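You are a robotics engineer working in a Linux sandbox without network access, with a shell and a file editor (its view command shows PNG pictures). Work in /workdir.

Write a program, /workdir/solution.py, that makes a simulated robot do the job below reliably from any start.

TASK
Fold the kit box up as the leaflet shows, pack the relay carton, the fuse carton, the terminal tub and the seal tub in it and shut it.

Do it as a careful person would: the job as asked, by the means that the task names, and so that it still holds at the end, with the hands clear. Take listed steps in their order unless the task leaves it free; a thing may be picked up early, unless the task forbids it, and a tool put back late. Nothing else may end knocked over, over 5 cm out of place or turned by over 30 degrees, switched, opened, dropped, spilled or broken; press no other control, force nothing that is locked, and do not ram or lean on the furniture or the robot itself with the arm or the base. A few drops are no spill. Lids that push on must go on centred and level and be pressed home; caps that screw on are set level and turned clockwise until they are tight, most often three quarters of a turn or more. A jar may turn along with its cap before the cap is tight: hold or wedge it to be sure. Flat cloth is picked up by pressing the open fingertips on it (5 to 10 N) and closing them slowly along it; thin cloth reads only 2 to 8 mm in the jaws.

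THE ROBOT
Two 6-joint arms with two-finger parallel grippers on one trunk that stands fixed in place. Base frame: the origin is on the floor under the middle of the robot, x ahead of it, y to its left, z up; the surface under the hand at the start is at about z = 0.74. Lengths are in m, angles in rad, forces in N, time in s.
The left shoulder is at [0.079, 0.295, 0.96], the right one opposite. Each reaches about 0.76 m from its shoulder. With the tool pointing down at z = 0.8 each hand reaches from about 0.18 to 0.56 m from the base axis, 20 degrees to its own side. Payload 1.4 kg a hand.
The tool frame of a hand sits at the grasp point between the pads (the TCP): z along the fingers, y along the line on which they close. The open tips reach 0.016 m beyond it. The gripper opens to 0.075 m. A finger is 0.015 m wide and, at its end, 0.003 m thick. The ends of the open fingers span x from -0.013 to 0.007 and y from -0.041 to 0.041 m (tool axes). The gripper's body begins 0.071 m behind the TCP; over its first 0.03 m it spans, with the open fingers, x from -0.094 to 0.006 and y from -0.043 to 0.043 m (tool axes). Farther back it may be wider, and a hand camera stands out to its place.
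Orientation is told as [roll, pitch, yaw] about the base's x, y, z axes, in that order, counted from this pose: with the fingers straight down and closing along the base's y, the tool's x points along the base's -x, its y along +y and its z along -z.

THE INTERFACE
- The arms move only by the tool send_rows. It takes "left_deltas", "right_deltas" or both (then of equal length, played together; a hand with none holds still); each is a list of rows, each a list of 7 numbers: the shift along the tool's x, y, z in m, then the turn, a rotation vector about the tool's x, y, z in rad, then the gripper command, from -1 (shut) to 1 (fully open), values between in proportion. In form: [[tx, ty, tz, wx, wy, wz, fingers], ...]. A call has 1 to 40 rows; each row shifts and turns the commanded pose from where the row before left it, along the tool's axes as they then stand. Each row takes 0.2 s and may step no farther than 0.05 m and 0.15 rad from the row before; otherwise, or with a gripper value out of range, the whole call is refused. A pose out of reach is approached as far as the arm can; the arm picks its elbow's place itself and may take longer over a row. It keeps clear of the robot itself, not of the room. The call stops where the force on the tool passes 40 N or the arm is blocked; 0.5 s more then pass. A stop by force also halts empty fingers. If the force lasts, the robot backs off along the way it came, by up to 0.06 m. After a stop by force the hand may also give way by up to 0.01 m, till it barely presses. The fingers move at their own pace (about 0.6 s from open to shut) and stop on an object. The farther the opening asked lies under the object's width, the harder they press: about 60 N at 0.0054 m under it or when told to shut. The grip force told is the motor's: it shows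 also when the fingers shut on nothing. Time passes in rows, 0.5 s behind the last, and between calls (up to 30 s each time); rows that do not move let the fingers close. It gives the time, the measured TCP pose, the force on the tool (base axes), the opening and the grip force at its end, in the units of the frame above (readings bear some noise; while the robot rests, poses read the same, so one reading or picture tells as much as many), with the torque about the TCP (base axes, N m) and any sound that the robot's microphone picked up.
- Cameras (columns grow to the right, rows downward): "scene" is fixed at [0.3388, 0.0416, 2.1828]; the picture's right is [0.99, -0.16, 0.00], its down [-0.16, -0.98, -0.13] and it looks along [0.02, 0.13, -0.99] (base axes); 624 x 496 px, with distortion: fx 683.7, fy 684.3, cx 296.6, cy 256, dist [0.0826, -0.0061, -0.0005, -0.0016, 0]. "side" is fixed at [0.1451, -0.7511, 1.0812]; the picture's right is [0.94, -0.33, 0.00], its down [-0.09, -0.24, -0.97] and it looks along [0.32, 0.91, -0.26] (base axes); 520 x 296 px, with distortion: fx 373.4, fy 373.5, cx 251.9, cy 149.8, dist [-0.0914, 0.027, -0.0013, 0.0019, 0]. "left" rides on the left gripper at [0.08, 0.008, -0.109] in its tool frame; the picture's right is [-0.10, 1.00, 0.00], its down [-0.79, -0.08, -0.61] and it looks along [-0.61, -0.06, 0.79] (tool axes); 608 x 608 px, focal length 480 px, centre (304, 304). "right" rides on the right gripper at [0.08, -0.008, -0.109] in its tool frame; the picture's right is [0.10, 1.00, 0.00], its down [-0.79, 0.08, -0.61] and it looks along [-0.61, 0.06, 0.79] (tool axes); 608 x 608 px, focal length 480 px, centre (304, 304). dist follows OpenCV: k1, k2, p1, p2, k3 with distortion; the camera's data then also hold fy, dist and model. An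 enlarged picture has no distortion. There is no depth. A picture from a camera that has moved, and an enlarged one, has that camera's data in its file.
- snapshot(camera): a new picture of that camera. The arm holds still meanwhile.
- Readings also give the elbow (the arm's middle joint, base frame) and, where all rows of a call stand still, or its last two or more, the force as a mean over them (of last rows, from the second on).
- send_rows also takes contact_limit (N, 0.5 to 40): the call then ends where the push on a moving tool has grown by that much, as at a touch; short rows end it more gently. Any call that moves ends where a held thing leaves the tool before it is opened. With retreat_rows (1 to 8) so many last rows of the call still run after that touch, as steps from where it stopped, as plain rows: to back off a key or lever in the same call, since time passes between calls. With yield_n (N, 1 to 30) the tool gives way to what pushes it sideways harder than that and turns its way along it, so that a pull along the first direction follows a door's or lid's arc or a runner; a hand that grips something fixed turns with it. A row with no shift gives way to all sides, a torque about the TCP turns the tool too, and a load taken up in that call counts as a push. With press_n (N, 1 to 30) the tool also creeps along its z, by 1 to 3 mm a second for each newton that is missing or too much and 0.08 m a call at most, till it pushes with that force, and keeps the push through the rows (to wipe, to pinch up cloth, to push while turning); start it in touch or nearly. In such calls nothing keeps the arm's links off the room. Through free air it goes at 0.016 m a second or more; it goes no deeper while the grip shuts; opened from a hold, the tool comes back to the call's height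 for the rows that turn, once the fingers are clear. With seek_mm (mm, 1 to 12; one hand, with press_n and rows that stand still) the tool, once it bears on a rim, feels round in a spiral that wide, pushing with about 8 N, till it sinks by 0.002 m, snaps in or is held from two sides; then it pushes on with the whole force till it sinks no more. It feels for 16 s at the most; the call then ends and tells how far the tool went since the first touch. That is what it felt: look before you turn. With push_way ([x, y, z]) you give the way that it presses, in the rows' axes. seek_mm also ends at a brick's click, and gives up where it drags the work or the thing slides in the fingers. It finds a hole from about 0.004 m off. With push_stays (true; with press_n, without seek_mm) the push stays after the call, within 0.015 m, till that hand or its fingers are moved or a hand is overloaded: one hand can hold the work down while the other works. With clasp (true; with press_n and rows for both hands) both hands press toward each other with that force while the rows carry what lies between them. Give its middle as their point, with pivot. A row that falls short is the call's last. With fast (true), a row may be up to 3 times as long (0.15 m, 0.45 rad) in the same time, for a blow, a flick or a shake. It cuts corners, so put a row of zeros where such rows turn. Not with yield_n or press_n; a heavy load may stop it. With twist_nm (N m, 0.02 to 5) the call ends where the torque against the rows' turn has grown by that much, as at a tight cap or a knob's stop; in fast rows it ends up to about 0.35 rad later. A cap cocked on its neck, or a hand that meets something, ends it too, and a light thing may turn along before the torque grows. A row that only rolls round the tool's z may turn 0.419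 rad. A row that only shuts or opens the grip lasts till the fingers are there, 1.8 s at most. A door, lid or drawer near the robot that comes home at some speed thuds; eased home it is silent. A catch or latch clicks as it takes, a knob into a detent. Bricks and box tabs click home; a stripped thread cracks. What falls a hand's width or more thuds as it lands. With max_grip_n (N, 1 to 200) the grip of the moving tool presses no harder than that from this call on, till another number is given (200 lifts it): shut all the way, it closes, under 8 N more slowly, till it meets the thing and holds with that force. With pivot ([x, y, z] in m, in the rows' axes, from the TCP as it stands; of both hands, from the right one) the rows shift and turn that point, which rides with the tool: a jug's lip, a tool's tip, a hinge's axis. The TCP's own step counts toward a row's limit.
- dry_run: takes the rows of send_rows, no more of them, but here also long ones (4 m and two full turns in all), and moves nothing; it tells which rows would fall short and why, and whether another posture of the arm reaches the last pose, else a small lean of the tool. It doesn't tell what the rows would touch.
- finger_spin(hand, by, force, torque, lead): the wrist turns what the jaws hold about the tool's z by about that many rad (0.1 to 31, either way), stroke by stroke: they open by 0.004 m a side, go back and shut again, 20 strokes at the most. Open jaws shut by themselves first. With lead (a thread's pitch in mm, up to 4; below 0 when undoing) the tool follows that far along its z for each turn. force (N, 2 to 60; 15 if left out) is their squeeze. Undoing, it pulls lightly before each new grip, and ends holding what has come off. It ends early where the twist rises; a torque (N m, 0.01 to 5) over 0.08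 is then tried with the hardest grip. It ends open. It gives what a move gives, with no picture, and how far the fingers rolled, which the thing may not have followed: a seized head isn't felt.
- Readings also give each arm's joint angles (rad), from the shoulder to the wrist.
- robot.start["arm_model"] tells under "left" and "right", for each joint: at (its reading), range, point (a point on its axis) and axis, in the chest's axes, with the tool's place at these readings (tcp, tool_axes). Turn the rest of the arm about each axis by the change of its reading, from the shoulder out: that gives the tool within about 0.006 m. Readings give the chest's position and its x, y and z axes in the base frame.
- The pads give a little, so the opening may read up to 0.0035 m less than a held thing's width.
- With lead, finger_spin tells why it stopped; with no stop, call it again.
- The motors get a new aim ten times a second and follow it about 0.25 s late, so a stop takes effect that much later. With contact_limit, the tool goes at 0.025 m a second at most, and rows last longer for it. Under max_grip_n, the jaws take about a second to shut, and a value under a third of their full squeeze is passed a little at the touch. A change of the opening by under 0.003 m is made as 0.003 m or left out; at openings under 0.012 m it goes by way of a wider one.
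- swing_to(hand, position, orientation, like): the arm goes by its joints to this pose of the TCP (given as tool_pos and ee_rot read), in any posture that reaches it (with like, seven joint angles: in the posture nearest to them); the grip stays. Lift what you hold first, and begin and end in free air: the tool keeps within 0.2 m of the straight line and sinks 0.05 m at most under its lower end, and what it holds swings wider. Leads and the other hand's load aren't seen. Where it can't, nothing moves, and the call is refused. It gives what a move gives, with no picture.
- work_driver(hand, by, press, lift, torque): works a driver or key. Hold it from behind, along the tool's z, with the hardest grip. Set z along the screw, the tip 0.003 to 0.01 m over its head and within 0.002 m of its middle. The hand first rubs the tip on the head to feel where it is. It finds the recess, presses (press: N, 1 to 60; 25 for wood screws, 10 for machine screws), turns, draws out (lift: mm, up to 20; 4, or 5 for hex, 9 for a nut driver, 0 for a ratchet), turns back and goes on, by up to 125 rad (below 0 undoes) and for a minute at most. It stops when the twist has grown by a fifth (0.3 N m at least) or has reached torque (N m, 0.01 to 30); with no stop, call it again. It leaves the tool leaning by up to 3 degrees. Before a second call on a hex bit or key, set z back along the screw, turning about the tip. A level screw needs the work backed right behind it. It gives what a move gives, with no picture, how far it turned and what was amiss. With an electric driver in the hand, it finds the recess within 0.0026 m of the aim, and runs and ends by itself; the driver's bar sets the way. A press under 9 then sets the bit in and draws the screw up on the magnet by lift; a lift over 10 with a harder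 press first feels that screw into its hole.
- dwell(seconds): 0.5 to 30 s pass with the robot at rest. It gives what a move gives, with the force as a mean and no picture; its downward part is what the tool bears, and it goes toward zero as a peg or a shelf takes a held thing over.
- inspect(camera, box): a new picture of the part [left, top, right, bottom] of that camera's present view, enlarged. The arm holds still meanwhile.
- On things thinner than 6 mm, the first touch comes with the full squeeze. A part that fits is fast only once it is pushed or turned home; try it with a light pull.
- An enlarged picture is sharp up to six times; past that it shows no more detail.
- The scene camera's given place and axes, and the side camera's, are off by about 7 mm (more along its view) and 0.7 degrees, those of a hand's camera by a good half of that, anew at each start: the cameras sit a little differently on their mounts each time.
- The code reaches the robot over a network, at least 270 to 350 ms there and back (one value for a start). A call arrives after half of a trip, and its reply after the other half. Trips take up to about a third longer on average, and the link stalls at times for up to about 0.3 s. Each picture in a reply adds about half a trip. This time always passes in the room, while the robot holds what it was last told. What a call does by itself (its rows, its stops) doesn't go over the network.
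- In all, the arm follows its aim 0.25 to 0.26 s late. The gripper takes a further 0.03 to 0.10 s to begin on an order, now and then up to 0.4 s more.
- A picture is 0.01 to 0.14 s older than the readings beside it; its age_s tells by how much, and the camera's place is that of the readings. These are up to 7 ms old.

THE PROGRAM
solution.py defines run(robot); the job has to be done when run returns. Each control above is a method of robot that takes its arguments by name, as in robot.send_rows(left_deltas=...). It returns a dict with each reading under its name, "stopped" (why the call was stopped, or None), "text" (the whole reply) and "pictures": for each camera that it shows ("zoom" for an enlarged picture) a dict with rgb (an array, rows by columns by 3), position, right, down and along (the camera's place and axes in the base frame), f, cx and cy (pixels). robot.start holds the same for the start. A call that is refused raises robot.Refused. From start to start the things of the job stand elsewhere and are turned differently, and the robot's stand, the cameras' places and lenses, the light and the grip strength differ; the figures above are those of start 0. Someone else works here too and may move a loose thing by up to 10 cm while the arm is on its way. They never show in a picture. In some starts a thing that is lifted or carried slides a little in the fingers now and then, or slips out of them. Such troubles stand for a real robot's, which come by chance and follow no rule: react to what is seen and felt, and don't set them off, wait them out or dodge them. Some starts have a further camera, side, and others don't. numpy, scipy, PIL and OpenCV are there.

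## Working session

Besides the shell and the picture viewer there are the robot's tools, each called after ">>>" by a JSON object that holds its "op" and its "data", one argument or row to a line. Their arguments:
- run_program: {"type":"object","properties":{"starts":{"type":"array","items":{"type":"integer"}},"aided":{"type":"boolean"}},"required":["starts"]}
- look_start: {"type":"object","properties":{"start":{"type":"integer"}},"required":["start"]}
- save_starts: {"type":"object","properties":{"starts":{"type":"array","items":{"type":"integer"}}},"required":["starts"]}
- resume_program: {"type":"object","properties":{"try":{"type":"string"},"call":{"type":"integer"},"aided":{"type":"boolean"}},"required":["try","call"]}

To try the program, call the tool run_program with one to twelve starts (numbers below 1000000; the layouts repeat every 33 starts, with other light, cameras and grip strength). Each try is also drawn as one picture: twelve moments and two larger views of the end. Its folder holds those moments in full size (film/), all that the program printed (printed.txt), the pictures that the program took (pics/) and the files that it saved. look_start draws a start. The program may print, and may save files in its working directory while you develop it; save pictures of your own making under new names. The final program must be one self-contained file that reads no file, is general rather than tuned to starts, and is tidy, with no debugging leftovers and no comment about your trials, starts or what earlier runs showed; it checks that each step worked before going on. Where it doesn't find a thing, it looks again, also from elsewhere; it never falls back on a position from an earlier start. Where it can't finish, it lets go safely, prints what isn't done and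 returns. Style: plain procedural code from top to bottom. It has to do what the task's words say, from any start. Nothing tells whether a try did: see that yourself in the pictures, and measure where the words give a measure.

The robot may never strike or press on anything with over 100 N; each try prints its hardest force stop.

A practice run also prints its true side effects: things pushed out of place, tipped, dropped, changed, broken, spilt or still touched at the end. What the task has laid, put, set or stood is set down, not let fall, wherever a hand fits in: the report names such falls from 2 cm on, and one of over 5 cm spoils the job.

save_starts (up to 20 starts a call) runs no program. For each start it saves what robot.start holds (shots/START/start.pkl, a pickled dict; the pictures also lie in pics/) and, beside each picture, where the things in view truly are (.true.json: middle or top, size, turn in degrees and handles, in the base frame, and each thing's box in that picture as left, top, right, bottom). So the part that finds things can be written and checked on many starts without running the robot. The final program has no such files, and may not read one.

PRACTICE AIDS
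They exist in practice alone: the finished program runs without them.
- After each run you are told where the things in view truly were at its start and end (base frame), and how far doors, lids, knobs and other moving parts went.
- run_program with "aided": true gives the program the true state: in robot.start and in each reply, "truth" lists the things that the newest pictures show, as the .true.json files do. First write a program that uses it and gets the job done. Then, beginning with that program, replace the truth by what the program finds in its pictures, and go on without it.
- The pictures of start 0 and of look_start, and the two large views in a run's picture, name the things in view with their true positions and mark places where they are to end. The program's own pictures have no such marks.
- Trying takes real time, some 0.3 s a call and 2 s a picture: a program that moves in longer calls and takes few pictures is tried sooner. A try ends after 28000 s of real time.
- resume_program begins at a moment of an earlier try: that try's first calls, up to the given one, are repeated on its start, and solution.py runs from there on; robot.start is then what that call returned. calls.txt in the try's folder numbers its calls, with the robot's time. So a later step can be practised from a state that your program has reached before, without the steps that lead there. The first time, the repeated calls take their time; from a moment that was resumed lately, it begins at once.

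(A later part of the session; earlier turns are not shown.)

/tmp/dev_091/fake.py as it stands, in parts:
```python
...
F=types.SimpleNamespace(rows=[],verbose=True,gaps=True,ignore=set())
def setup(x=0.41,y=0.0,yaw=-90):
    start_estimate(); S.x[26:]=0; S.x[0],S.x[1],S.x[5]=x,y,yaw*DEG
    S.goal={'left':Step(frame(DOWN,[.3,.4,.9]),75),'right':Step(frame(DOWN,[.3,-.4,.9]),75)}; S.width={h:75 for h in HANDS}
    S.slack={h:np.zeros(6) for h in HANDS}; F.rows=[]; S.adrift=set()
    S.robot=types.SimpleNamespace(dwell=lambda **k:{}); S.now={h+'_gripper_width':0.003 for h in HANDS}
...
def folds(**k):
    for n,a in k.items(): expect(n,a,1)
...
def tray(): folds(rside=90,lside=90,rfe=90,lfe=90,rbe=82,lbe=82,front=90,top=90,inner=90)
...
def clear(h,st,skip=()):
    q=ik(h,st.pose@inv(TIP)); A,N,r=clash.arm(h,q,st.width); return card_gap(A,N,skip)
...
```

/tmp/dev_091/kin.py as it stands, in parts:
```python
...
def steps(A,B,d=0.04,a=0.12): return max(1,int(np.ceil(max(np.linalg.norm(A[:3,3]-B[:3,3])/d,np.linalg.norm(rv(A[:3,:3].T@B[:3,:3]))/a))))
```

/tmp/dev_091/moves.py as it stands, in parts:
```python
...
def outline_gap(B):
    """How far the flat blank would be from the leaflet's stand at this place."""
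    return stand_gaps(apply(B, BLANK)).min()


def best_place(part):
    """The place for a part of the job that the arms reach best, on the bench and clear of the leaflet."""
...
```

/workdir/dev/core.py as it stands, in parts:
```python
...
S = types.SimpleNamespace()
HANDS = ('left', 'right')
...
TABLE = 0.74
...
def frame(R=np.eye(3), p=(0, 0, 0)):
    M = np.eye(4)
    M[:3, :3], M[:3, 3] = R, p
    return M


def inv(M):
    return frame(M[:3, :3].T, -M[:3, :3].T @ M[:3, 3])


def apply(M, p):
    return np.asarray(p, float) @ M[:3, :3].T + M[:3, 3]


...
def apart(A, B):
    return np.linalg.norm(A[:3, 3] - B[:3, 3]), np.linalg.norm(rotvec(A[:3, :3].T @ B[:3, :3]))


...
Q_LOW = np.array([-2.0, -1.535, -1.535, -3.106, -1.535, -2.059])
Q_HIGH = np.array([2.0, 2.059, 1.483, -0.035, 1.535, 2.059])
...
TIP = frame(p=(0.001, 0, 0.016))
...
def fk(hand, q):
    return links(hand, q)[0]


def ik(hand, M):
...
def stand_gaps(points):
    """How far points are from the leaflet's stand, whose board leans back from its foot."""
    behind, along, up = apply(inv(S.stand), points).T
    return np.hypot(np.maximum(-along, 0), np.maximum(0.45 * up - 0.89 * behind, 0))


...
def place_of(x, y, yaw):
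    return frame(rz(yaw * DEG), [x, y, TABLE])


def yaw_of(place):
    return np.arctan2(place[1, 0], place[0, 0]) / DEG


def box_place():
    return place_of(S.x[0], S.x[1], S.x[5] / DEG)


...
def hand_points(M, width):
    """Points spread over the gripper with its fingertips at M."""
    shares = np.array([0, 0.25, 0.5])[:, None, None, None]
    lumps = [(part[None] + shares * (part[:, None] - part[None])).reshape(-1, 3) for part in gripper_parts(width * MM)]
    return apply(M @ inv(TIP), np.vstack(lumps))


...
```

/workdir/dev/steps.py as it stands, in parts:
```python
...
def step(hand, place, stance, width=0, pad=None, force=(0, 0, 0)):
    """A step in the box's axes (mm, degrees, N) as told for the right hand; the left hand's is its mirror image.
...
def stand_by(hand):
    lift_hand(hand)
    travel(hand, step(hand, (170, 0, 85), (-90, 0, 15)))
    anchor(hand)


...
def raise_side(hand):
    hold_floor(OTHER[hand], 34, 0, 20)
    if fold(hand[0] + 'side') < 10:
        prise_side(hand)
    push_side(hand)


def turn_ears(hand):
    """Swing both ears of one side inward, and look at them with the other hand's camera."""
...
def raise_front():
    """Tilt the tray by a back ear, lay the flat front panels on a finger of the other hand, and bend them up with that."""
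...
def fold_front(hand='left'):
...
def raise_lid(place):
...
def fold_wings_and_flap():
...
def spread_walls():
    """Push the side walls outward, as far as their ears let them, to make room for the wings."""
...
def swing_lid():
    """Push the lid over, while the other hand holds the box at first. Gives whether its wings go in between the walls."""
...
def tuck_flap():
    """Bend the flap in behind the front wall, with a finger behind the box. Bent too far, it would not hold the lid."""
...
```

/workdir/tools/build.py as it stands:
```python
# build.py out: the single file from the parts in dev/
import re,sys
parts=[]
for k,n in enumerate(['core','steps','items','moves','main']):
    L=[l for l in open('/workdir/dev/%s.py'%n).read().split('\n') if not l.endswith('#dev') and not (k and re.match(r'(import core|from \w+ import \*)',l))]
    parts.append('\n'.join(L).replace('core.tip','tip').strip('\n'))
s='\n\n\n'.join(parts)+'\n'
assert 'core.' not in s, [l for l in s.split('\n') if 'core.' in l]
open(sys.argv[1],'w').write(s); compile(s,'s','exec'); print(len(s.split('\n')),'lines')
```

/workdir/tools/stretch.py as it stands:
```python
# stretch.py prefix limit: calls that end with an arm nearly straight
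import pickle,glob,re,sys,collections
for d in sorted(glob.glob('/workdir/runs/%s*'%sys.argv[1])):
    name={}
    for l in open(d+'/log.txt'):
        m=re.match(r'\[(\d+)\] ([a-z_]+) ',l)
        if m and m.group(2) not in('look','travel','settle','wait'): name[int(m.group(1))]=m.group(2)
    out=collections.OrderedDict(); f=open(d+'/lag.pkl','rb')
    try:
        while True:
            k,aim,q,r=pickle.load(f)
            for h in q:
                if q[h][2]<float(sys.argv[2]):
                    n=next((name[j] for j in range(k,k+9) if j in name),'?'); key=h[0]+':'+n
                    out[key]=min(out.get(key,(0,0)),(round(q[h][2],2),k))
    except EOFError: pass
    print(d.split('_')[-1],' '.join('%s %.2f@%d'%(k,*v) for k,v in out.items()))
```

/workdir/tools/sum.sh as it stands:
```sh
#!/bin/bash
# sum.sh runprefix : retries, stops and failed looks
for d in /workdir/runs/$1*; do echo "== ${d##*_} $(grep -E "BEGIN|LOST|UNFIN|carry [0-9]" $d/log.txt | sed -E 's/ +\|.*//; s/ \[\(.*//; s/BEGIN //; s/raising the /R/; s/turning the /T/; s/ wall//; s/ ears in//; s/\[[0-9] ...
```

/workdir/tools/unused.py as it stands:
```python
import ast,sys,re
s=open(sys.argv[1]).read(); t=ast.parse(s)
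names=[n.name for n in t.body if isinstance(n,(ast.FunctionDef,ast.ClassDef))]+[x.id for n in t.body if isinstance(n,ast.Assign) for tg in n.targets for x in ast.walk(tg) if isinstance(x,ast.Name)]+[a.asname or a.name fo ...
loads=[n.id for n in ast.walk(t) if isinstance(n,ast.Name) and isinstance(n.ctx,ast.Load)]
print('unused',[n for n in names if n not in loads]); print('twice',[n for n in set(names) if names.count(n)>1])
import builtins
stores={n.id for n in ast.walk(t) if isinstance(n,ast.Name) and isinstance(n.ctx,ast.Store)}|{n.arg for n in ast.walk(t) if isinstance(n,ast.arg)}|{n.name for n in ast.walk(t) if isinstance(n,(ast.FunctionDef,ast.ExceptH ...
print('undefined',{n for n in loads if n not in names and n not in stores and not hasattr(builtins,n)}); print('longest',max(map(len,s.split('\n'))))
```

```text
truly, at the start (base frame, m): kit box middle [0.414, -0.096, 0.741], turned -93.0 degrees; relay carton middle [0.433, 0.107, 0.755], turned 157.0 degrees; kit box inside top [0.416, -0.096, 0.743], turned -93.0 degrees; fuse carton middle [0.311, 0.1, 0.75], turned 127.0 degrees; terminal tub middle [0.375, -0.299, 0.753], turned 160.0 degrees; seal tub middle [0.272, -0.447, 0.751], turned 164.0 degrees; kit box left front ear middle [0.33, 0.017, 0.741], turned to -0.0 degrees (shut 90.0, open 0.0); kit box inner wall middle [0.277, -0.088, 0.741], turned to 0.0 degrees (shut 90.0, open 0.0); kit box wall top middle [0.301, -0.09, 0.741], turned to -0.0 degrees (shut 90.0, open 0.0); kit box front wall middle [0.326, -0.091, 0.741], turned to -0.0 degrees (shut 90.0, open 0.0); kit box right front ear middle [0.318, -0.199, 0.741], turned to -0.0 degrees (shut 90.0, open 0.0); kit box left side middle [0.42, 0.012, 0.741], turned to 0.0 degrees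 (shut 90.0, open 0.0); kit box right side middle [0.408, -0.204, 0.741], turned to 0.0 degrees (shut 90.0, open 0.0); kit box left back ear middle [0.508, 0.007, 0.741], turned to 0.0 degrees (shut 90.0, open 0.0); kit box right back ear middle [0.496, -0.209, 0.741], turned to 0.0 degrees (shut 90.0, open 0.0); kit box back wall middle [0.502, -0.101, 0.741], turned to -0.0 degrees (shut 90.0, open 0.0)
truly, at the end (base frame, m): kit box middle [0.354, -0.05, 0.741], turned -95.0 degrees; relay carton middle [0.379, -0.013, 0.758], turned 85.0 degrees; kit box inside top [0.356, -0.05, 0.743], turned -95.0 degrees; fuse carton middle [0.332, -0.013, 0.753], turned 85.0 degrees; terminal tub middle [0.37, -0.099, 0.756], turned 65.0 degrees; seal tub middle [0.33, -0.07, 0.754], turned -31.0 degrees; kit box right front ear middle [0.286, -0.104, 0.763], turned to 89.5 degrees (shut 90.0, open 0.0); kit box right side middle [0.347, -0.137, 0.763], turned to 89.1 degrees (shut 90.0, open 0.0); kit box right lid wing middle [0.351, -0.13, 0.769], turned to 98.0 degrees (shut 90.0, open 0.0); kit box wall top middle [0.291, -0.044, 0.785], turned to 79.5 degrees (shut 90.0, open 0.0); kit box front wall middle [0.288, -0.044, 0.763], turned to 89.4 degrees (shut 90.0, open 0.0); kit box lid flap middle [0.299, -0.045, 0.768], turned to 86.9 degrees (shut 90.0, open 0.0); kit box inner wall middle [0.295, -0.045, 0.765], turned to 99.4 degrees (shut 90.0, open 0.0); kit box right back ear middle [0.412, -0.118, 0.763], turned to 89.3 degrees (shut 90.0, open 0.0); kit box lid middle [0.361, -0.051, 0.785], turned to 92.6 degrees (shut 90.0, open 0.0); kit box left front ear middle [0.296, 0.015, 0.763], turned to 89.5 degrees (shut 90.0, open 0.0)
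truly, parts that move: kit box left front ear turns from 90 (shut) to 0 (open) degrees: -0 at the start, -18.4 to 139.5 on the way, 89.5 at the end; kit box inner wall turns from 90 (shut) to 0 (open) degrees: 0 at the start, 0 to 109.7 on the way, 99.4 at the end; kit box wall top turns from 90 (shut) to 0 (open) degrees: -0 at the start, -0 to 98.5 on the way, 79.5 at the end; kit box front wall turns from 90 (shut) to 0 (open) degrees: -0 at the start, -0 to 91.4 on the way, 89.4 at the end; kit box right front ear turns from 90 (shut) to 0 (open) degrees: -0 at the start, -23.9 to 142.9 on the way, 89.5 at the end; kit box left side turns from 90 (shut) to 0 (open) degrees: 0 at the start, 0 to 142.5 on the way, 89.1 at the end; kit box right side turns from 90 (shut) to 0 (open) degrees: 0 at the start, 0 to 144.5 on the way, 89.1 at the end; kit box left back ear turns from 90 (shut) to 0 (open) degrees: 0 at the start, -18.3 to 157.2 on the way, 89.3 at the end
done  | rside=89 rfe=90 lfe=90 rbe=89 front=89 top=80 inner=99 lid=93 rwing=98 flap=87 (354 -50 741 y-95 t0)

start 160: the program ran to its end; ended at 1282 s after 541 calls; force stops 0; side effects: none; picture: runs/093_start160/film.png
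truly, at the start (base frame, m): kit box middle [0.297, -0.1, 0.741], turned -95.0 degrees; relay carton middle [0.507, 0.176, 0.755], turned -149.0 degrees; kit box inside top [0.299, -0.1, 0.743], turned -95.0 degrees; fuse carton middle [0.341, 0.222, 0.75], turned -114.0 degrees; terminal tub middle [0.382, -0.38, 0.753], turned -134.0 degrees; seal tub middle [0.431, -0.296, 0.751], turned 36.0 degrees; kit box right back ear middle [0.375, -0.215, 0.741], turned to 0.0 degrees (shut 90.0, open 0.0); kit box right side middle [0.288, -0.207, 0.741], turned to 0.0 degrees (shut 90.0, open 0.0); kit box back wall middle [0.385, -0.107, 0.741], turned to -0.0 degrees (shut 90.0, open 0.0); kit box left side middle [0.306, 0.008, 0.741], turned to 0.0 degrees (shut 90.0, open 0.0); kit box left front ear middle [0.216, 0.016, 0.741], turned to -0.0 degrees (shut 90.0, open 0.0); kit box right lid wing middle [0.462, -0.212, 0.741], turned to 0.0 degrees (shut 90.0, open 0.0); kit box lid middle [0.468, -0.114, 0.741], turned to -0.0 degrees (shut 90.0, open 0.0); kit box left back ear middle [0.393, 0.0, 0.741], turned to 0.0 degrees (shut 90.0, open 0.0); kit box front wall middle [0.209, -0.092, 0.741], turned to -0.0 degrees (shut 90.0, open 0.0); kit box wall top middle [0.184, -0.09, 0.741], turned to -0.0 degrees (shut 90.0, open 0.0)
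truly, at the end (base frame, m): kit box middle [0.382, 0.005, 0.741], turned -94.0 degrees; relay carton middle [0.406, 0.042, 0.758], turned 86.0 degrees; kit box inside top [0.383, 0.005, 0.743], turned -94.0 degrees; fuse carton middle [0.361, 0.047, 0.753], turned -95.0 degrees; terminal tub middle [0.397, -0.038, 0.756], turned 132.0 degrees; seal tub middle [0.354, -0.011, 0.754], turned -79.0 degrees; kit box left front ear middle [0.323, 0.069, 0.763], turned to 89.5 degrees (shut 90.0, open 0.0); kit box right front ear middle [0.314, -0.05, 0.763], turned to 89.5 degrees (shut 90.0, open 0.0); kit box right side middle [0.376, -0.081, 0.763], turned to 89.0 degrees (shut 90.0, open 0.0); kit box left side middle [0.388, 0.092, 0.763], turned to 89.0 degrees (shut 90.0, open 0.0); kit box right lid wing middle [0.38, -0.075, 0.769], turned to 97.7 degrees (shut 90.0, open 0.0); kit box left lid wing middle [0.392, 0.085, 0.769], turned to 98.2 degrees (shut 90.0, open 0.0); kit box wall top middle [0.318, 0.01, 0.785], turned to 80.1 degrees (shut 90.0, open 0.0); kit box front wall middle [0.315, 0.01, 0.763], turned to 89.4 degrees (shut 90.0, open 0.0); kit box inner wall middle [0.322, 0.01, 0.765], turned to 98.8 degrees (shut 90.0, open 0.0); kit box lid flap middle [0.327, 0.009, 0.768], turned to 86.9 degrees (shut 90.0, open 0.0)
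truly, parts that move: kit box right back ear turns from 90 (shut) to 0 (open) degrees: 0 at the start, -20.9 to 155 on the way, 89.4 at the end; kit box right side turns from 90 (shut) to 0 (open) degrees: 0 at the start, 0 to 143.4 on the way, 89 at the end; kit box back wall turns from 90 (shut) to 0 (open) degrees: -0 at the start, -1.6 to 90.6 on the way, 87.1 at the end; kit box left side turns from 90 (shut) to 0 (open) degrees: 0 at the start, 0 to 141.3 on the way, 89 at the end; kit box left front ear turns from 90 (shut) to 0 (open) degrees: -0 at the start, -14.4 to 146.6 on the way, 89.5 at the end; kit box right lid wing turns from 90 (shut) to 0 (open) degrees: 0 at the start, 0 to 165.8 on the way, 97.7 at the end; kit box lid turns from 90 (shut) to 0 (open) degrees: -0 at the start, -0.8 to 92.5 on the way, 92.5 at the end; kit box left back ear turns from 90 (shut) to 0 (open) degrees: 0 at the start, -14.4 to 153.9 on the way, 89.4 at the end
done  | rside=89 lside=89 rfe=90 lfe=90 front=89 top=80 inner=99 rwing=98 lwing=98 flap=87 (382 5 741 y-94 t0)

start 137: the program ran to its end; ended at 1256 s after 529 calls; force stops 0; side effects: none; picture: runs/093_start137/film.png
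truly, at the start (base frame, m): kit box middle [0.506, -0.106, 0.741], turned -107.0 degrees; relay carton middle [0.564, 0.178, 0.755], turned -108.0 degrees; kit box inside top [0.507, -0.106, 0.743], turned -107.0 degrees; fuse carton middle [0.348, 0.057, 0.75], turned 69.0 degrees; terminal tub middle [0.306, -0.27, 0.753], turned 163.0 degrees; seal tub middle [0.373, -0.349, 0.751], turned -80.0 degrees; kit box right front ear middle [0.388, -0.183, 0.741], turned to -0.0 degrees (shut 90.0, open 0.0); kit box right side middle [0.474, -0.209, 0.741], turned to 0.0 degrees (shut 90.0, open 0.0); kit box inner wall middle [0.374, -0.066, 0.741], turned to 0.0 degrees (shut 90.0, open 0.0); kit box right back ear middle [0.558, -0.235, 0.741], turned to 0.0 degrees (shut 90.0, open 0.0); kit box wall top middle [0.397, -0.073, 0.741], turned to -0.0 degrees (shut 90.0, open 0.0); kit box front wall middle [0.421, -0.08, 0.741], turned to -0.0 degrees (shut 90.0, open 0.0); kit box left front ear middle [0.451, 0.024, 0.741], turned to -0.0 degrees (shut 90.0, open 0.0); kit box back wall middle [0.59, -0.131, 0.741], turned to -0.0 degrees (shut 90.0, open 0.0); kit box right lid wing middle [0.644, -0.25, 0.741], turned to 0.0 degrees (shut 90.0, open 0.0); kit box left side middle [0.537, -0.002, 0.741], turned to 0.0 degrees (shut 90.0, open 0.0)
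truly, at the end (base frame, m): kit box middle [0.384, -0.002, 0.741], turned -93.0 degrees; relay carton middle [0.409, 0.033, 0.758], turned -93.0 degrees; kit box inside top [0.386, -0.002, 0.743], turned -93.0 degrees; fuse carton middle [0.364, 0.04, 0.753], turned 86.0 degrees; terminal tub middle [0.401, -0.046, 0.756], turned 79.0 degrees; seal tub middle [0.358, -0.018, 0.754], turned 101.0 degrees; kit box left front ear middle [0.324, 0.061, 0.763], turned to 89.5 degrees (shut 90.0, open 0.0); kit box right front ear middle [0.318, -0.058, 0.763], turned to 89.5 degrees (shut 90.0, open 0.0); kit box right side middle [0.379, -0.089, 0.763], turned to 89.1 degrees (shut 90.0, open 0.0); kit box left side middle [0.389, 0.085, 0.763], turned to 89.1 degrees (shut 90.0, open 0.0); kit box right lid wing middle [0.384, -0.082, 0.768], turned to 96.1 degrees (shut 90.0, open 0.0); kit box left lid wing middle [0.393, 0.078, 0.768], turned to 96.5 degrees (shut 90.0, open 0.0); kit box wall top middle [0.321, 0.002, 0.785], turned to 79.3 degrees (shut 90.0, open 0.0); kit box front wall middle [0.317, 0.002, 0.763], turned to 89.4 degrees (shut 90.0, open 0.0); kit box inner wall middle [0.324, 0.001, 0.765], turned to 99.6 degrees (shut 90.0, open 0.0); kit box lid flap middle [0.329, 0.001, 0.767], turned to 86.4 degrees (shut 90.0, open 0.0)
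truly, parts that move: kit box right front ear turns from 90 (shut) to 0 (open) degrees: -0 at the start, -21.4 to 141.6 on the way, 89.5 at the end; kit box right side turns from 90 (shut) to 0 (open) degrees: 0 at the start, 0 to 143.6 on the way, 89.1 at the end; kit box inner wall turns from 90 (shut) to 0 (open) degrees: 0 at the start, 0 to 110.8 on the way, 99.6 at the end; kit box right back ear turns from 90 (shut) to 0 (open) degrees: 0 at the start, -21.3 to 154.6 on the way, 89.4 at the end; kit box wall top turns from 90 (shut) to 0 (open) degrees: -0 at the start, -0 to 97.9 on the way, 79.3 at the end; kit box front wall turns from 90 (shut) to 0 (open) degrees: -0 at the start, -0 to 91.9 on the way, 89.4 at the end; kit box left front ear turns from 90 (shut) to 0 (open) degrees: -0 at the start, -16.5 to 142.4 on the way, 89.5 at the end; kit box back wall turns from 90 (shut) to 0 (open) degrees: -0 at the start, -0.4 to 90.6 on the way, 87.1 at the end
done  | rside=89 lside=89 rfe=90 lfe=90 front=89 top=79 inner=100 rwing=96 lwing=96 flap=86 (384 -2 741 y-93 t0)

start 164: the program ran to its end; ended at 1368 s after 573 calls; force stops 0; side effects: none; picture: runs/093_start164/film.png
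truly, at the start (base frame, m): kit box middle [0.481, -0.219, 0.741], turned -82.0 degrees; relay carton middle [0.382, -0.025, 0.755], turned -78.0 degrees; kit box inside top [0.482, -0.219, 0.743], turned -82.0 degrees; fuse carton middle [0.535, 0.153, 0.75], turned 11.0 degrees; terminal tub middle [0.316, -0.363, 0.753], turned 11.0 degrees; seal tub middle [0.316, -0.473, 0.751], turned -12.0 degrees; kit box right front ear middle [0.407, -0.339, 0.741], turned to -0.0 degrees (shut 90.0, open 0.0); kit box inner wall middle [0.344, -0.239, 0.741], turned to 0.0 degrees (shut 90.0, open 0.0); kit box wall top middle [0.369, -0.235, 0.741], turned to -0.0 degrees (shut 90.0, open 0.0); kit box front wall middle [0.393, -0.232, 0.741], turned to -0.0 degrees (shut 90.0, open 0.0); kit box right side middle [0.496, -0.326, 0.741], turned to 0.0 degrees (shut 90.0, open 0.0); kit box left front ear middle [0.375, -0.125, 0.741], turned to -0.0 degrees (shut 90.0, open 0.0); kit box right back ear middle [0.583, -0.313, 0.741], turned to 0.0 degrees (shut 90.0, open 0.0); kit box left side middle [0.465, -0.112, 0.741], turned to 0.0 degrees (shut 90.0, open 0.0); kit box back wall middle [0.568, -0.206, 0.741], turned to -0.0 degrees (shut 90.0, open 0.0); kit box left back ear middle [0.551, -0.099, 0.741], turned to 0.0 degrees (shut 90.0, open 0.0)
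truly, at the end (base frame, m): kit box middle [0.374, -0.014, 0.741], turned -93.0 degrees; relay carton middle [0.4, 0.023, 0.758], turned -90.0 degrees; kit box inside top [0.375, -0.014, 0.743], turned -93.0 degrees; fuse carton middle [0.353, 0.022, 0.753], turned -93.0 degrees; terminal tub middle [0.394, -0.06, 0.756], turned -76.0 degrees; seal tub middle [0.352, -0.034, 0.754], turned -159.0 degrees; kit box right front ear middle [0.307, -0.07, 0.763], turned to 89.5 degrees (shut 90.0, open 0.0); kit box right side middle [0.369, -0.101, 0.763], turned to 89.0 degrees (shut 90.0, open 0.0); kit box right lid wing middle [0.373, -0.094, 0.769], turned to 95.8 degrees (shut 90.0, open 0.0); kit box left front ear middle [0.314, 0.049, 0.763], turned to 89.5 degrees (shut 90.0, open 0.0); kit box left side middle [0.379, 0.073, 0.763], turned to 89.0 degrees (shut 90.0, open 0.0); kit box left lid wing middle [0.383, 0.066, 0.769], turned to 96.4 degrees (shut 90.0, open 0.0); kit box wall top middle [0.31, -0.01, 0.785], turned to 80.3 degrees (shut 90.0, open 0.0); kit box front wall middle [0.307, -0.01, 0.763], turned to 89.4 degrees (shut 90.0, open 0.0); kit box lid flap middle [0.319, -0.011, 0.769], turned to 87.0 degrees (shut 90.0, open 0.0); kit box inner wall middle [0.314, -0.01, 0.764], turned to 98.6 degrees (shut 90.0, open 0.0)
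truly, parts that move: kit box right front ear turns from 90 (shut) to 0 (open) degrees: -0 at the start, -26.2 to 139.7 on the way, 89.5 at the end; kit box inner wall turns from 90 (shut) to 0 (open) degrees: 0 at the start, 0 to 110 on the way, 98.6 at the end; kit box wall top turns from 90 (shut) to 0 (open) degrees: -0 at the start, -0 to 97.7 on the way, 80.3 at the end; kit box front wall turns from 90 (shut) to 0 (open) degrees: -0 at the start, -0 to 92 on the way, 89.4 at the end; kit box right side turns from 90 (shut) to 0 (open) degrees: 0 at the start, 0 to 145.3 on the way, 89 at the end; kit box left front ear turns from 90 (shut) to 0 (open) degrees: -0 at the start, -16.2 to 143.5 on the way, 89.5 at the end; kit box right back ear turns from 90 (shut) to 0 (open) degrees: 0 at the start, -26.1 to 154.1 on the way, 89.4 at the end; kit box left side turns from 90 (shut) to 0 (open) degrees: 0 at the start, -0.1 to 141.8 on the way, 89 at the end
done  | rside=89 lside=89 rfe=90 lfe=90 front=89 top=80 inner=99 rwing=96 lwing=96 flap=87 (374 -14 741 y-93 t0)
```

```bash
cd /workdir; tools/sum.sh 093; python tools/stretch.py 093 -0.9; python tools/build.py /tmp/sol_093.py; python tools/unused.py /tmp/sol_093.py; cp /tmp/sol_093.py dev/sol_093.txt
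```

```text
== start133 c5/5 Rright Rleft Tleft Tright roll mv Rfront Rlid mv W shut 
== start136 c5/5 c5/5 Rright Rleft Tleft Tright roll mv Rfront Rlid mv mv W shut 
== start137 c9/9 Rright Rleft Tleft Tright roll mv Rfront Rlid mv mv W shut 
== start141 c10/17 c8/8 Rright Rleft Tleft Tright roll mv Rfront Rlid mv W shut 
== start143 c3/3 Rright Rleft Tleft Tright roll mv Rfront Rlid mv W shut 
== start147 c4/4 Rright Rleft Tleft Tright roll mv Rfront Rlid mv W shut 
== start153 c8/8 Rright Rleft Tleft Tright roll mv Rfront Rlid mv mv W shut 
== start154 c5/5 c5/5 Rright Rleft Tleft Tright roll mv Rfront Rlid mv mv W shut 
== start159 c9/9 Rright Rleft Tleft Tright roll mv Rfront Rlid mv mv W shut 
== start160 c8/8 Rright Rleft Tleft Tright roll mv Rfront Rlid mv mv W shut 
== start162 c4/4 Rright Rleft Tleft Tright roll mv Rfront Rlid mv W shut 
== start164 c12/12 c8/8 Rright Rleft Tleft Tright roll mv Rfront Rlid mv W shut 
start133 
start136 
start137 
start141 r:carry_blank -1.09@96 r:carry -1.09@97
start143 l:raise_lid -0.94@299
start147 
start153 
start154 l:lift_hand -1.03@265 l:raise_front -1.04@267 l:hold_floor -0.96@290 l:take_wall -0.92@338 l:move_by_wall -0.92@339 l:shift_box -0.92@341
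start159 
start160 
start162 
start164 
2156 lines
unused ['run']
twice []
undefined set()
longest 140
```

View /workdir/runs/093_start154/film.png

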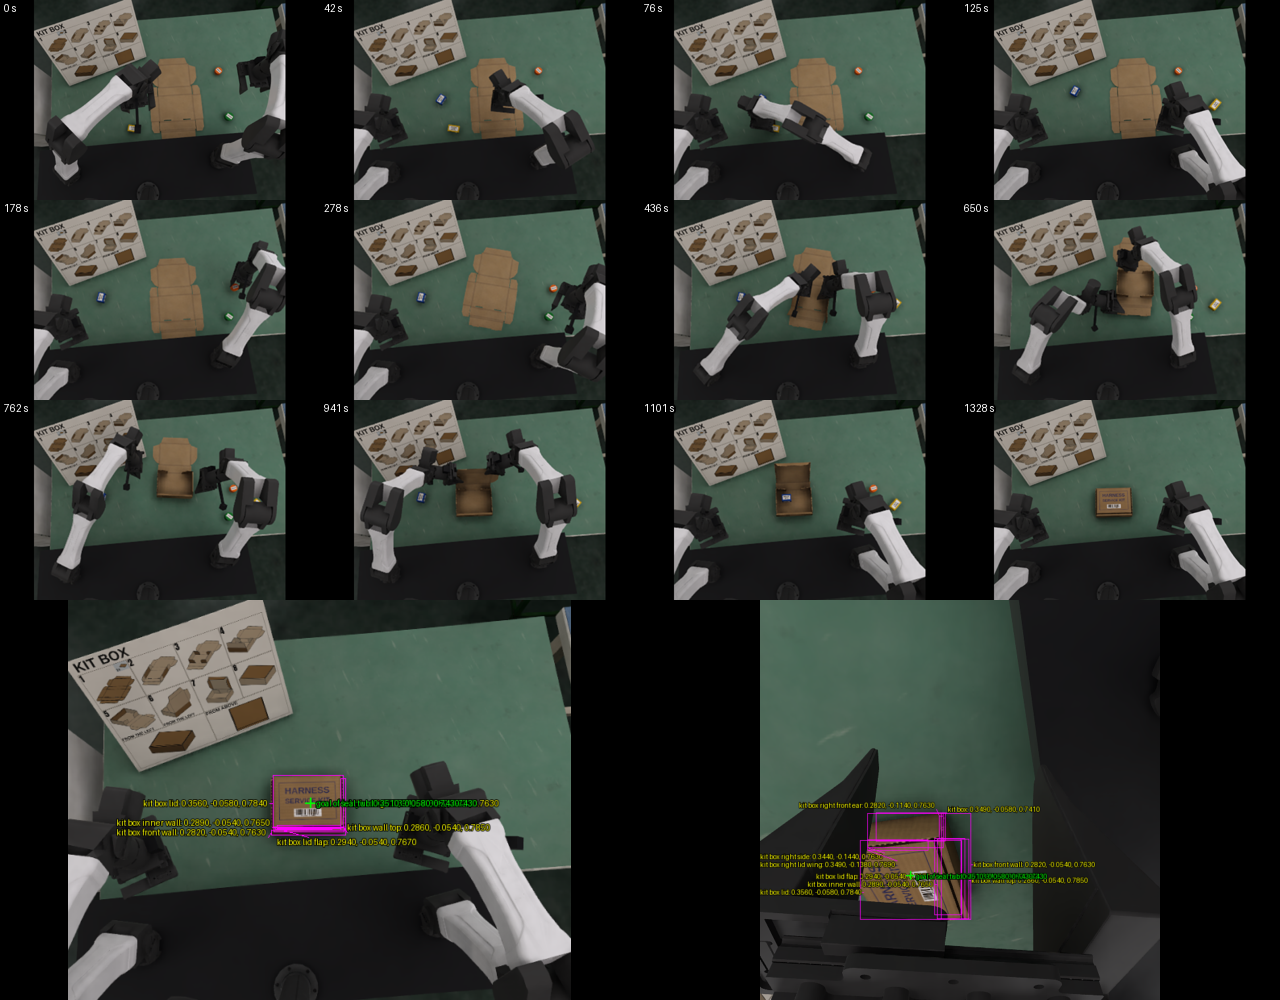

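```bash
cd /workdir; cat tools/rehall.py; cat dev/clash.py; sed -n '138,350p' dev/steps.py
```

```text
import sys; sys.path.insert(0,'/workdir/dev')
from fake import *
import fake,main,moves,items
core.S.heard='click'
def loc(*a): pass
main.locate=moves.locate=loc; main.bring_to=lambda p:None
class H(str):
    def __contains__(s,k): return True
setup(*map(float,sys.argv[2:5])); S.stand=frame(p=(9,0,TABLE)); S.edge=0.2
for h in HANDS: S.goal[h]=step(h,(170,0,85),(-90,0,15))
_f=steps.follow
def f2(paths,*a,**k):
    S.heard='click'; _f(paths,*a,**k); name=sys._getframe(1).f_code.co_name; r=F.rows[-1]; F.rows[-1]=(name,*r[1:]); line(name+' '+'+'.join(h[0] for h in paths),*r[1:])
F.verbose=False; steps.follow=moves.follow=core.follow=f2
def once(what,action,done,*d):
    print('--',what); action()
    for h in HANDS: stand_by(h)
main.attempt=once; main.best_place=lambda p:box_place()
exec(sys.argv[1])
"""offline clearance model (dev only)"""
from core import *
from scipy.spatial import ConvexHull
from functools import lru_cache
def fill(part,step=0.006):
    h=ConvexHull(part,qhull_options='QJ'); out=[]
    for t in part[h.simplices]:
        n=int(max(np.linalg.norm(t-np.roll(t,1,0),axis=1))/step)+1
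        a,b=np.meshgrid(np.arange(n+1),np.arange(n+1)); k=a+b<=n
        out.append(t[0]+np.outer(a[k]/n,t[1]-t[0])+np.outer(b[k]/n,t[2]-t[0]))
    P=np.vstack(out); return P[np.unique((P/step*1.5).round(),axis=0,return_index=True)[1]]
def lump(xs,ys,zs): return np.array([(x,y,z) for x in xs for y in ys for z in zs],float)*MM
@lru_cache(None)
def cloud(w):
    parts=gripper_parts(w*MM)[3:]
    P=[fill(p,0.003) for p in parts]; names=['finger']*len(P)
    for n,p in (('body',lump((-100,6),(-43,43),(-68,-92))),('motor',lump((-73,-15),(-29,29),(-92,-200))),('stalk',lump((-15,70),(-8,8),(-120,-135))),('cam',lump((68,102),(-18,18),(-103,-138)))):
        P.append(fill(p)); names.append(n)
    return np.vstack(P),np.concatenate([[n]*len(p) for n,p in zip(names,P)])
def arm(h,q,w):
    M,pts,ax=links(h,q); P,N=cloud(round(w)); P=apply(M,P)
    s=np.linspace(0,1,25)[:,None]
    rods=np.vstack([pts[2]+s*(pts[3]-pts[2]),pts[3]+s[::3]*(pts[4]-pts[3]),pts[4]-s[::3]*ax[4]*0.068])
    return np.vstack([P,rods]),np.r_[N,['fore']*25,['wrist']*9,['nose']*9],np.r_[np.zeros(len(P)),[0.035]*25,[0.035]*18]
def gap(qL,wL,qR,wR):
    A,NA,rA=arm('left',qL,wL); B,NB,rB=arm('right',qR,wR); best=(9,)
    for k in (rB==0,rB>0):
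        d,i=cKDTree(B[k]).query(A); d=d-rA-rB[k][i]-0.012*(rA>0)-0.012*(rB[k][i]>0); j=d.argmin(); best=min(best,(d[j],NA[j],NB[k][i[j]]))
    return best
    stand_by(hand)
    lift_hand(OTHER[hand])
    follow({OTHER[hand]: [step(OTHER[hand], (70, 0, 100), (-10, -60, 15), 75)]})
    look(OTHER[hand], *ears.values())


def on_blank(name, place, **folds):
    """A point of a panel (mm, as told on the flat blank) and the panel's axes, in the box's axes, at these folds."""
    angles = S.x[FOLDS].copy()
    for key, degrees in folds.items():
        angles[NAMES.index(key) - 1] = degrees * DEG
    F = panel_frames(frame(p=(0, 0, CARD / 2)), angles)[NAMES.index(name)]
    return apply(F, np.array(place) * MM) / MM, F[:3, :3]


def posed(hand, place, R, width, force=(0, 0, 0)):
    mirror = np.diag([SIGN[hand], 1, 1])
    return Step(at(*mirror @ place, mirror @ R @ np.diag([1, SIGN[hand], 1])), width, rz(S.x[5]) @ mirror @ force)


def pinch(hand, name, place, bearing, camera, width, back_off=0, force=(0, 0, 0), **folds):
    """A step with the jaws about a panel's faces, the fingers pointing along a bearing of the flat blank."""
    point, axes = on_blank(name, (*place, 0), **folds)
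    z = np.array([cos(bearing), sin(bearing), 0])
    x = camera * np.cross(UP, z)
    R = axes @ np.stack([x, np.cross(z, x), z], 1)
    return posed(hand, point - back_off * R[:, 2], R, width, force)


def put_estimate(place):
    S.x[:2], S.x[5] = place[:2, 3], yaw_of(place) * DEG


def shift_box(hand, place):
    """Carry the pinched box to another place."""
    grip = inv(box_place()) @ present(hand).pose
    put_estimate(place)
    follow({hand: [Step(place @ grip, 0)]}, 0.05, 0.3)
    box_may_have_moved(0.003, 0.02)


def on_wall(hand, z, width):
    return step(hand, (87, 5, z), stance2(-90, 0, 8), width)


def take_wall(hand):
    travel(hand, on_wall(hand, 85, 30), on_wall(hand, 55, 30))
    look_before(hand)
    follow({hand: [on_wall(hand, 22, 30)]}, 0.08)
    set_grip(hand, 0)


def slip_under(hand, beside, under):
    follow({hand: [beside._replace(pose=shifted(beside.pose, UP * height)) for height in (0.08, 0.014)]}, 0.12)
    follow({hand: [beside, under]}, 0.04)


BESIDE_ROLL = stance2(-45, 33, -6)


def raise_front():
    """Tilt the tray by a back ear, lay the flat front panels on a finger of the other hand, and bend them up with that."""
    def on_ear(z, width, tilt=0):
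        there, pivot = step('right', (-52, 63.5, z), stance2(0, 28, 0), width), box_place() @ frame(p=(0.0865, 0.0665, 0))
        return there._replace(pose=pivot @ frame(ry(tilt * DEG) @ rx(-0.2 * tilt * DEG)) @ inv(pivot) @ there.pose)

    def under(front=0, out=0, push=0):
        R, width = rx(-0.4 * front * DEG) @ attitude(*stance2(-90, 63, 2)), np.interp(front, (0, 50), (42, 70))
        point, _ = on_blank('inner', (60 + out, -151, -1.5 - np.interp(front, (0, 75), (11, 27))), front=front, top=0, inner=0)
        point[2] = max(point[2], 5)
        return posed('left', point + np.sign(R[2, 1]) * R[:, 1] * width / 2, R, width, push * np.array([-0.3, sin(front), cos(front)]))
    travel('right', on_ear(85, 30), on_ear(58, 30))
    look_before('right')
    follow({'right': [on_ear(18, 30)]}, 0.08)
    set_grip('right', 0)
    follow({'right': [on_ear(20, 0, 9)]}, 0.05)
    slip_under('left', under(out=48), under())
    settle(['left'], 0.003, 2)
    follow({'right': [on_ear(18, 0, 4)]}, 0.05)
    set_grip('right', 26)
    follow({'right': [on_ear(62, 26, 4)]})
    hold_floor('right', 16, 8, 22, BESIDE_ROLL, False)
    follow({'left': [under(a, 0, f) for a, f in ((12, 4), (25, 4.5), (40, 3.5), (55, 3), (75, 3))]}, 0.05)
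    wait(5)
    follow({'left': [under(55), under(35), under(26), under(26, 56)]}, 0.06)
    expect('front', 33, 10)
    follow({'left': [step('left', (110, -140, 70), stance2(-10, 25, 10), 30)]})
    look('left', 'front')


def roll_point(front, top, inner, bite, lean):
    """Where a fingertip bears on the outside of the inner wall near its edge, and the slope of that contact."""
    angles = np.cumsum([front, top, inner])
    slope = min(lean, 90 - angles[2])
    y = -66.5 - cos(angles) @ [43, 6.9, 39.8] - 1.5 * sin(angles[2]) + bite * sin(slope)
    z = 1.5 + sin(angles) @ [43, 6.9, 39.8] - 1.5 * cos(angles[2]) - bite * cos(slope)
    return y, z, slope


ROLL = [  # front, top, inner, lean, opening, push
    (28, 7, 6, 25, 0, 4), (42, 7, 6, 25, 0, 3), (58, 6, 5, 22, 0, 2.5), (75, 6, 5, 18, 14, 2.5), (90, 8, 7, 12, 24, 3),
    (92, 18, 14, 8, 32, 7), (92, 32, 12, 6, 36, 6), (92, 48, 10, 6, 42, 5), (92, 68, 9, 10, 46, 5), (91, 85, 12, 14, 46, 8)]
FOLD_DOWN = [  # height of the outer fingertip, opening, lean, downward push
    (35, 39, 14, 6), (28, 39, 8, 8), (24, 37, 3, 6), (20, 31, 0, 4), (17, 24, 0, 2), (17, 18, 0, 0)]


def roll_front(hand):
    """Push the front wall upright and on over its top, till the inner wall lies level over the tray."""
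    def P(front, top, inner, lean, width=0, push=0, off=0, x=29):
        y, z, slope = roll_point(*np.maximum([front, top, inner], [fold('front'), fold('top'), fold('inner')]), 13, lean - 10)
        return step(hand, (x, y - 3 * max(cos(slope), 0) - off, max(z, 3)), stance2(0, 30 - 0.5 * lean, lean), width, 90,
                    (0, push * cos(slope), push * sin(slope)))
    beside = P(0, 0, 0, 20, off=22, x=150)
    follow({hand: [beside._replace(pose=shifted(beside.pose, UP * 0.03)), P(0, 0, 0, 22, off=22, x=90), P(0, 0, 0, 25, off=18)]})
    look_before(hand)
    if fold('front') < 15:
        raise Lost('the front wall lies flat')
    follow({hand: [P(0, 0, 0, 25)] + [P(*row) for row in ROLL[:6] if row[0] > fold('front')]}, 0.04)
    if not work(hand, P(*ROLL[6]), [0, 1, 0], (0, 2, 4, 6), 10):
        return False
    follow({hand: [P(*row) for row in ROLL[7:]]}, 0.04)
    return work(hand, P(*ROLL[-1]), -UP, (0, 2, 4, 6), 6) and reached(hand)[1] > -72


def on_front(hand, z, width, lean=0, down=0, back=0, y=-68):
    """The outer finger on the outside of the front wall."""
    return step(hand, (30, y, z), stance2(0, 30 - 0.5 * max(lean, 0), lean), width, -90, (0, back, -down))


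def straddle_front(hand):
    """Stand a front wall that is curled already upright with the outer finger, the inner one over the inner wall."""
    def P(front, off=0, up=0, push=0):
        point, _ = on_blank('front', (30, -100, -1.5), front=front)
        return on_front(hand, point[2] + up, 48, 28, back=push, y=point[1] - off)
    follow({hand: [P(fold('front'), 20, 60), P(fold('front'), 20)]})
    follow({hand: [P(front, push=2.5) for front in np.linspace(fold('front'), 90, 4)]}, 0.04)
    return True


def fold_down(hand):
    """Press the inner wall down into the tray with the inner finger, while the outer one backs the front wall."""
    return all(work(hand, on_front(hand, z, width, lean, down, 3), -UP, range(0, 17, 2), 5) for z, width, lean, down in FOLD_DOWN)


def lock_front(hand):
    """Squeeze the inner wall to the front wall, then ease the grip while the other hand presses the tabs home."""
    def about(z, back, width=0):
        return step(hand, (30, -60 - (z > 20) * 3, z), stance2(0, 30, back), width)

    def on_top(z, push=0):
        return step(other, (52, -62, z), stance2(-80, 36, 0), force=(0, 0, -push))
    other = OTHER[hand]
    for k in range(3):
        set_grip(hand, 0, max_grip_n=200)
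        for back in (3, 6, 9, 12):
            follow({hand: [about(17, back)]}, 0.03, 0.2, rest=2)
            if S.now[hand + '_gripper_width'] < 0.0115:
                break
        if S.now[hand + '_gripper_width'] < 0.006:
            break
        follow({hand: [about(17, 0)]}, 0.03, 0.2)
        if k == 0:
            follow({other: [step(other, (x, 14, z), BESIDE_ROLL) for x, z in ((33, 3), (56, 60))] + [on_top(62), on_top(56)]}, 0.1)
            settle([other], 0.0015, 2)
        for squeeze in (16, 10, 6):
            follow({other: [on_top(47), on_top(47, 6)]}, 0.03)
            follow({hand: [about(17, 0)]}, rest=4, max_grip_n=squeeze)
            follow({other: [on_top(46, 20)]}, rest=5)
            if 'click' in S.heard:
                break
        follow({other: [on_top(47), on_top(57)]})
        if 'click' in S.heard:
            break
        set_grip(hand, 20)
    if S.width[other] == 0 and reached(other)[2] > 30:
        follow({other: [step(other, (90, -62, 85), stance2(-80, 36, 0))]})
    return 'click' in S.heard


def fold_front(hand='left'):
    S.heard = ''
    hold_floor(OTHER[hand], 33, 14, 20, BESIDE_ROLL)
    folds = {'front': 45}
    if (straddle_front if fold('top') + fold('inner') > 85 else roll_front)(hand):
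        folds = {'front': 52, 'top': 54, 'inner': max(fold('inner'), 4)}
        if fold_down(hand):
            folds = {'front': 90, 'top': 84, 'inner': 95} if lock_front(hand) else {'front': 52, 'top': 52, 'inner': 56}
    M, width, _ = present(hand)
    follow({hand: [Step(M, width), Step(M, max(width, 36)), Step(shifted(M, rz(S.x[5]) @ [0, -0.015, 0.05]), max(width, 36))]},
           0.06, max_grip_n=200)
    for name, degrees in folds.items():
        expect(name, degrees, 2 if 'click' in S.heard else 6)
    for name in ('rside', 'lside', 'rfe', 'lfe') * ('click' in S.heard):
        expect(name, 90, 1.5)


def raise_lid(place):
    def under(back=0, lid=0, out=0, push=0):
        angle = back + lid
        point, _ = on_blank('lid', (96 + out, np.interp(angle, (30, 90), (168, 196)), -1.5), back=back, lid=lid)
        point += [0, 7 * sin(angle), -18 * max(cos(angle), 0)]
        point[2] = max(point[2], 4)
        return step('right', point, stance2(-90, 52, 12), 0, force=(0, -push * sin(angle), push * cos(angle)))
    take_wall('left')
    follow({'left': [on_wall('left', 57, 0)]}, 0.05)
    shift_box('left', place)
    slip_under('right', under(out=45), under())
    follow({'left': [on_wall('left', 26, 0)]}, 0.05)
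    set_grip('left', 30)
    follow({'left': [on_wall('left', 70, 30)]})
    hold_floor('left', 32, -12, 18, stance2(20, 26, 14), False)
    follow({'right': [under(b, 5, 0, f) for b, f in ((10, 3), (20, 3), (35, 2), (50, 1.5), (65, 1.5), (80, 1.5), (92, 2))]}, 0.05)
    follow({'right': [under(91, a, 0, f) for a, f in ((15, 4), (28, 4), (40, 3))]}, 0.05)
```

```bash
cd /workdir; cat > tools/scan14.py <<'E'
# scan places for each stage against a stand: joint room and hand-to-stand gap
import sys; sys.path.insert(0,'/workdir/dev'); sys.path.insert(0,'/workdir/tools')
from fake import *
import fake,main,moves,items,fitpose,pickle
from moves import *
F.verbose=False; F.gaps=False
REC=[]
def rec(paths,*a,**k):
    S.heard='click'; name=sys._getframe(1).f_code.co_name
    if name in('travel','lift_hand','work'): name=sys._getframe(2).f_code.co_name
    for h,p in paths.items():
        for st in p: REC.append((h,inv(box_place())@st.pose,st.width,name))
        S.goal[h]=p[-1]
steps.follow=moves.follow=core.follow=rec
def record(stage):
    setup(0.37,-0.14,-100); S.stand=frame(p=(9,0,TABLE)); S.edge=0.2; S.heard=''
    for h in HANDS: S.goal[h]=step(h,(170,0,85),(-90,0,15))
    REC.clear()
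    def sb():
        for h in HANDS: stand_by(h)
    if stage=='sides':
        for h in('right','left'): raise_side(h); sb()
        for h in HANDS: turn_ears(h); sb()
    if stage=='raise': folds(rside=87,lside=87,rfe=84,lfe=84,rbe=82,lbe=82); raise_front(); sb()
    if stage=='front': folds(rside=87,lside=87,rfe=84,lfe=84,rbe=82,lbe=82,front=33); fold_front(); sb()
    if stage=='frontR': folds(rside=87,lside=87,rfe=84,lfe=84,rbe=82,lbe=82,front=33); fold_front('right'); sb()
    if stage=='lid': tray(); raise_lid(box_place()); sb()
    if stage=='wings': tray(); folds(back=48,lid=20); fold_wings_and_flap(); sb()
    if stage=='shut': tray(); folds(back=43,lid=18,rwing=92,lwing=92,flap=70); spread_walls(); swing_lid(); tuck_flap(); sb()
    return [(h,M,apply(inv(np.eye(4)),hand_points(M,w)),n) for h,M,w,n in REC]
def judge(R,B):
    j={};g={};b={}
    for h,M,P,n in R:
        k=h[0]+':'+n; W=apply(B,P); q=ik(h,B@M@inv(TIP)); m=min((q-Q_LOW).min(),(Q_HIGH-q).min(),q[2]+1.05)-5*apart(fk(h,q),B@M@inv(TIP))[0]
        j[k]=min(j.get(k,9),m); g[k]=min(g.get(k,9),stand_gaps(W).min()); b[k]=min(b.get(k,9),np.hypot(np.maximum(W[:,0]-0.16,0),np.maximum(W[:,2]-0.87,0)).min())
    return j,g,b
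def tell(R,pl):
    B=place_of(*pl); j,g,b=judge(R,B)
    print(np.round(np.array(pl)*[1000,1000,1]),'j',*['%s %.2f'%kv for kv in j.items() if kv[1]<0.12],'| stand',*['%s %.0f'%(k,v*1000) for k,v in g.items() if v<0.02],'| body',*['%s %.0f'%(k,v*1000) for k,v in b.items() if v<0.02],'| blank %.0f'%(1000*outline_gap(B)))
def lay(s): L=fitpose.LAY[s]; S.stand,S.edge=L['stand'],L['edge']
if __name__=='__main__':
    for st,part in (('sides','sides'),('raise','front'),('front','front'),('lid','lid'),('wings','wings'),('shut','wings')):
        R=record(st); print('==',st,len(R))
        for s in map(int,sys.argv[1:]):
            lay(s); B=best_place(part); print(s,end=' '); tell(R,(B[0,3],B[1,3],yaw_of(B)))
E
python tools/scan14.py 14 22 30
```

```text
== sides 202
14 [ 354. -166. -106.] j | stand l:stand_by 0 l:prise_side 0 l:push_side 0 l:turn_ear 0 | body r:turn_ear 0 | blank 47
22 [ 377. -131. -102.] j | stand | body r:turn_ear 6 | blank 25
30 [ 387. -113. -101.] j | stand l:turn_ear 7 | body r:turn_ear 18 | blank 59
== raise 30
14 [ 431. -161.  -98.] j | stand l:raise_front 13 l:stand_by 0 | body | blank 26
22 [ 431. -153.  -98.] j | stand | body | blank 21
30 [ 435. -100.  -95.] j | stand | body | blank 24
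== front 36
14 [ 431. -161.  -98.] j | stand l:stand_by 0 | body l:roll_front 19 | blank 26
22 [ 431. -153.  -98.] j | stand | body l:roll_front 20 | blank 21
30 [ 435. -100.  -95.] j | stand | body | blank 24
== lid 37
14 [ 331. -146.  -95.] j | stand | body | blank 23
22 [ 349. -103.  -95.] j | stand | body | blank 18
30 [361. -77. -95.] j | stand | body | blank 18
== wings 105
14 [ 300. -100.  -90.] j r:twist_wing -0.06 r:lay_wing_over -0.03 r:fold_flap 0.10 | stand | body l:twist_wing 14 r:twist_wing 14 | blank 0
22 [359. -46. -94.] j | stand | body | blank 0
30 [385.   0. -92.] j | stand | body | blank 0
== shut 76
14 [ 300. -100.  -90.] j | stand | body l:spread_walls 16 r:spread_walls 16 l:swing_lid 0 l:tuck_flap 0 | blank 0
22 [359. -46. -94.] j | stand | body l:swing_lid 17 | blank 0
30 [385.   0. -92.] j | stand | body | blank 0
```

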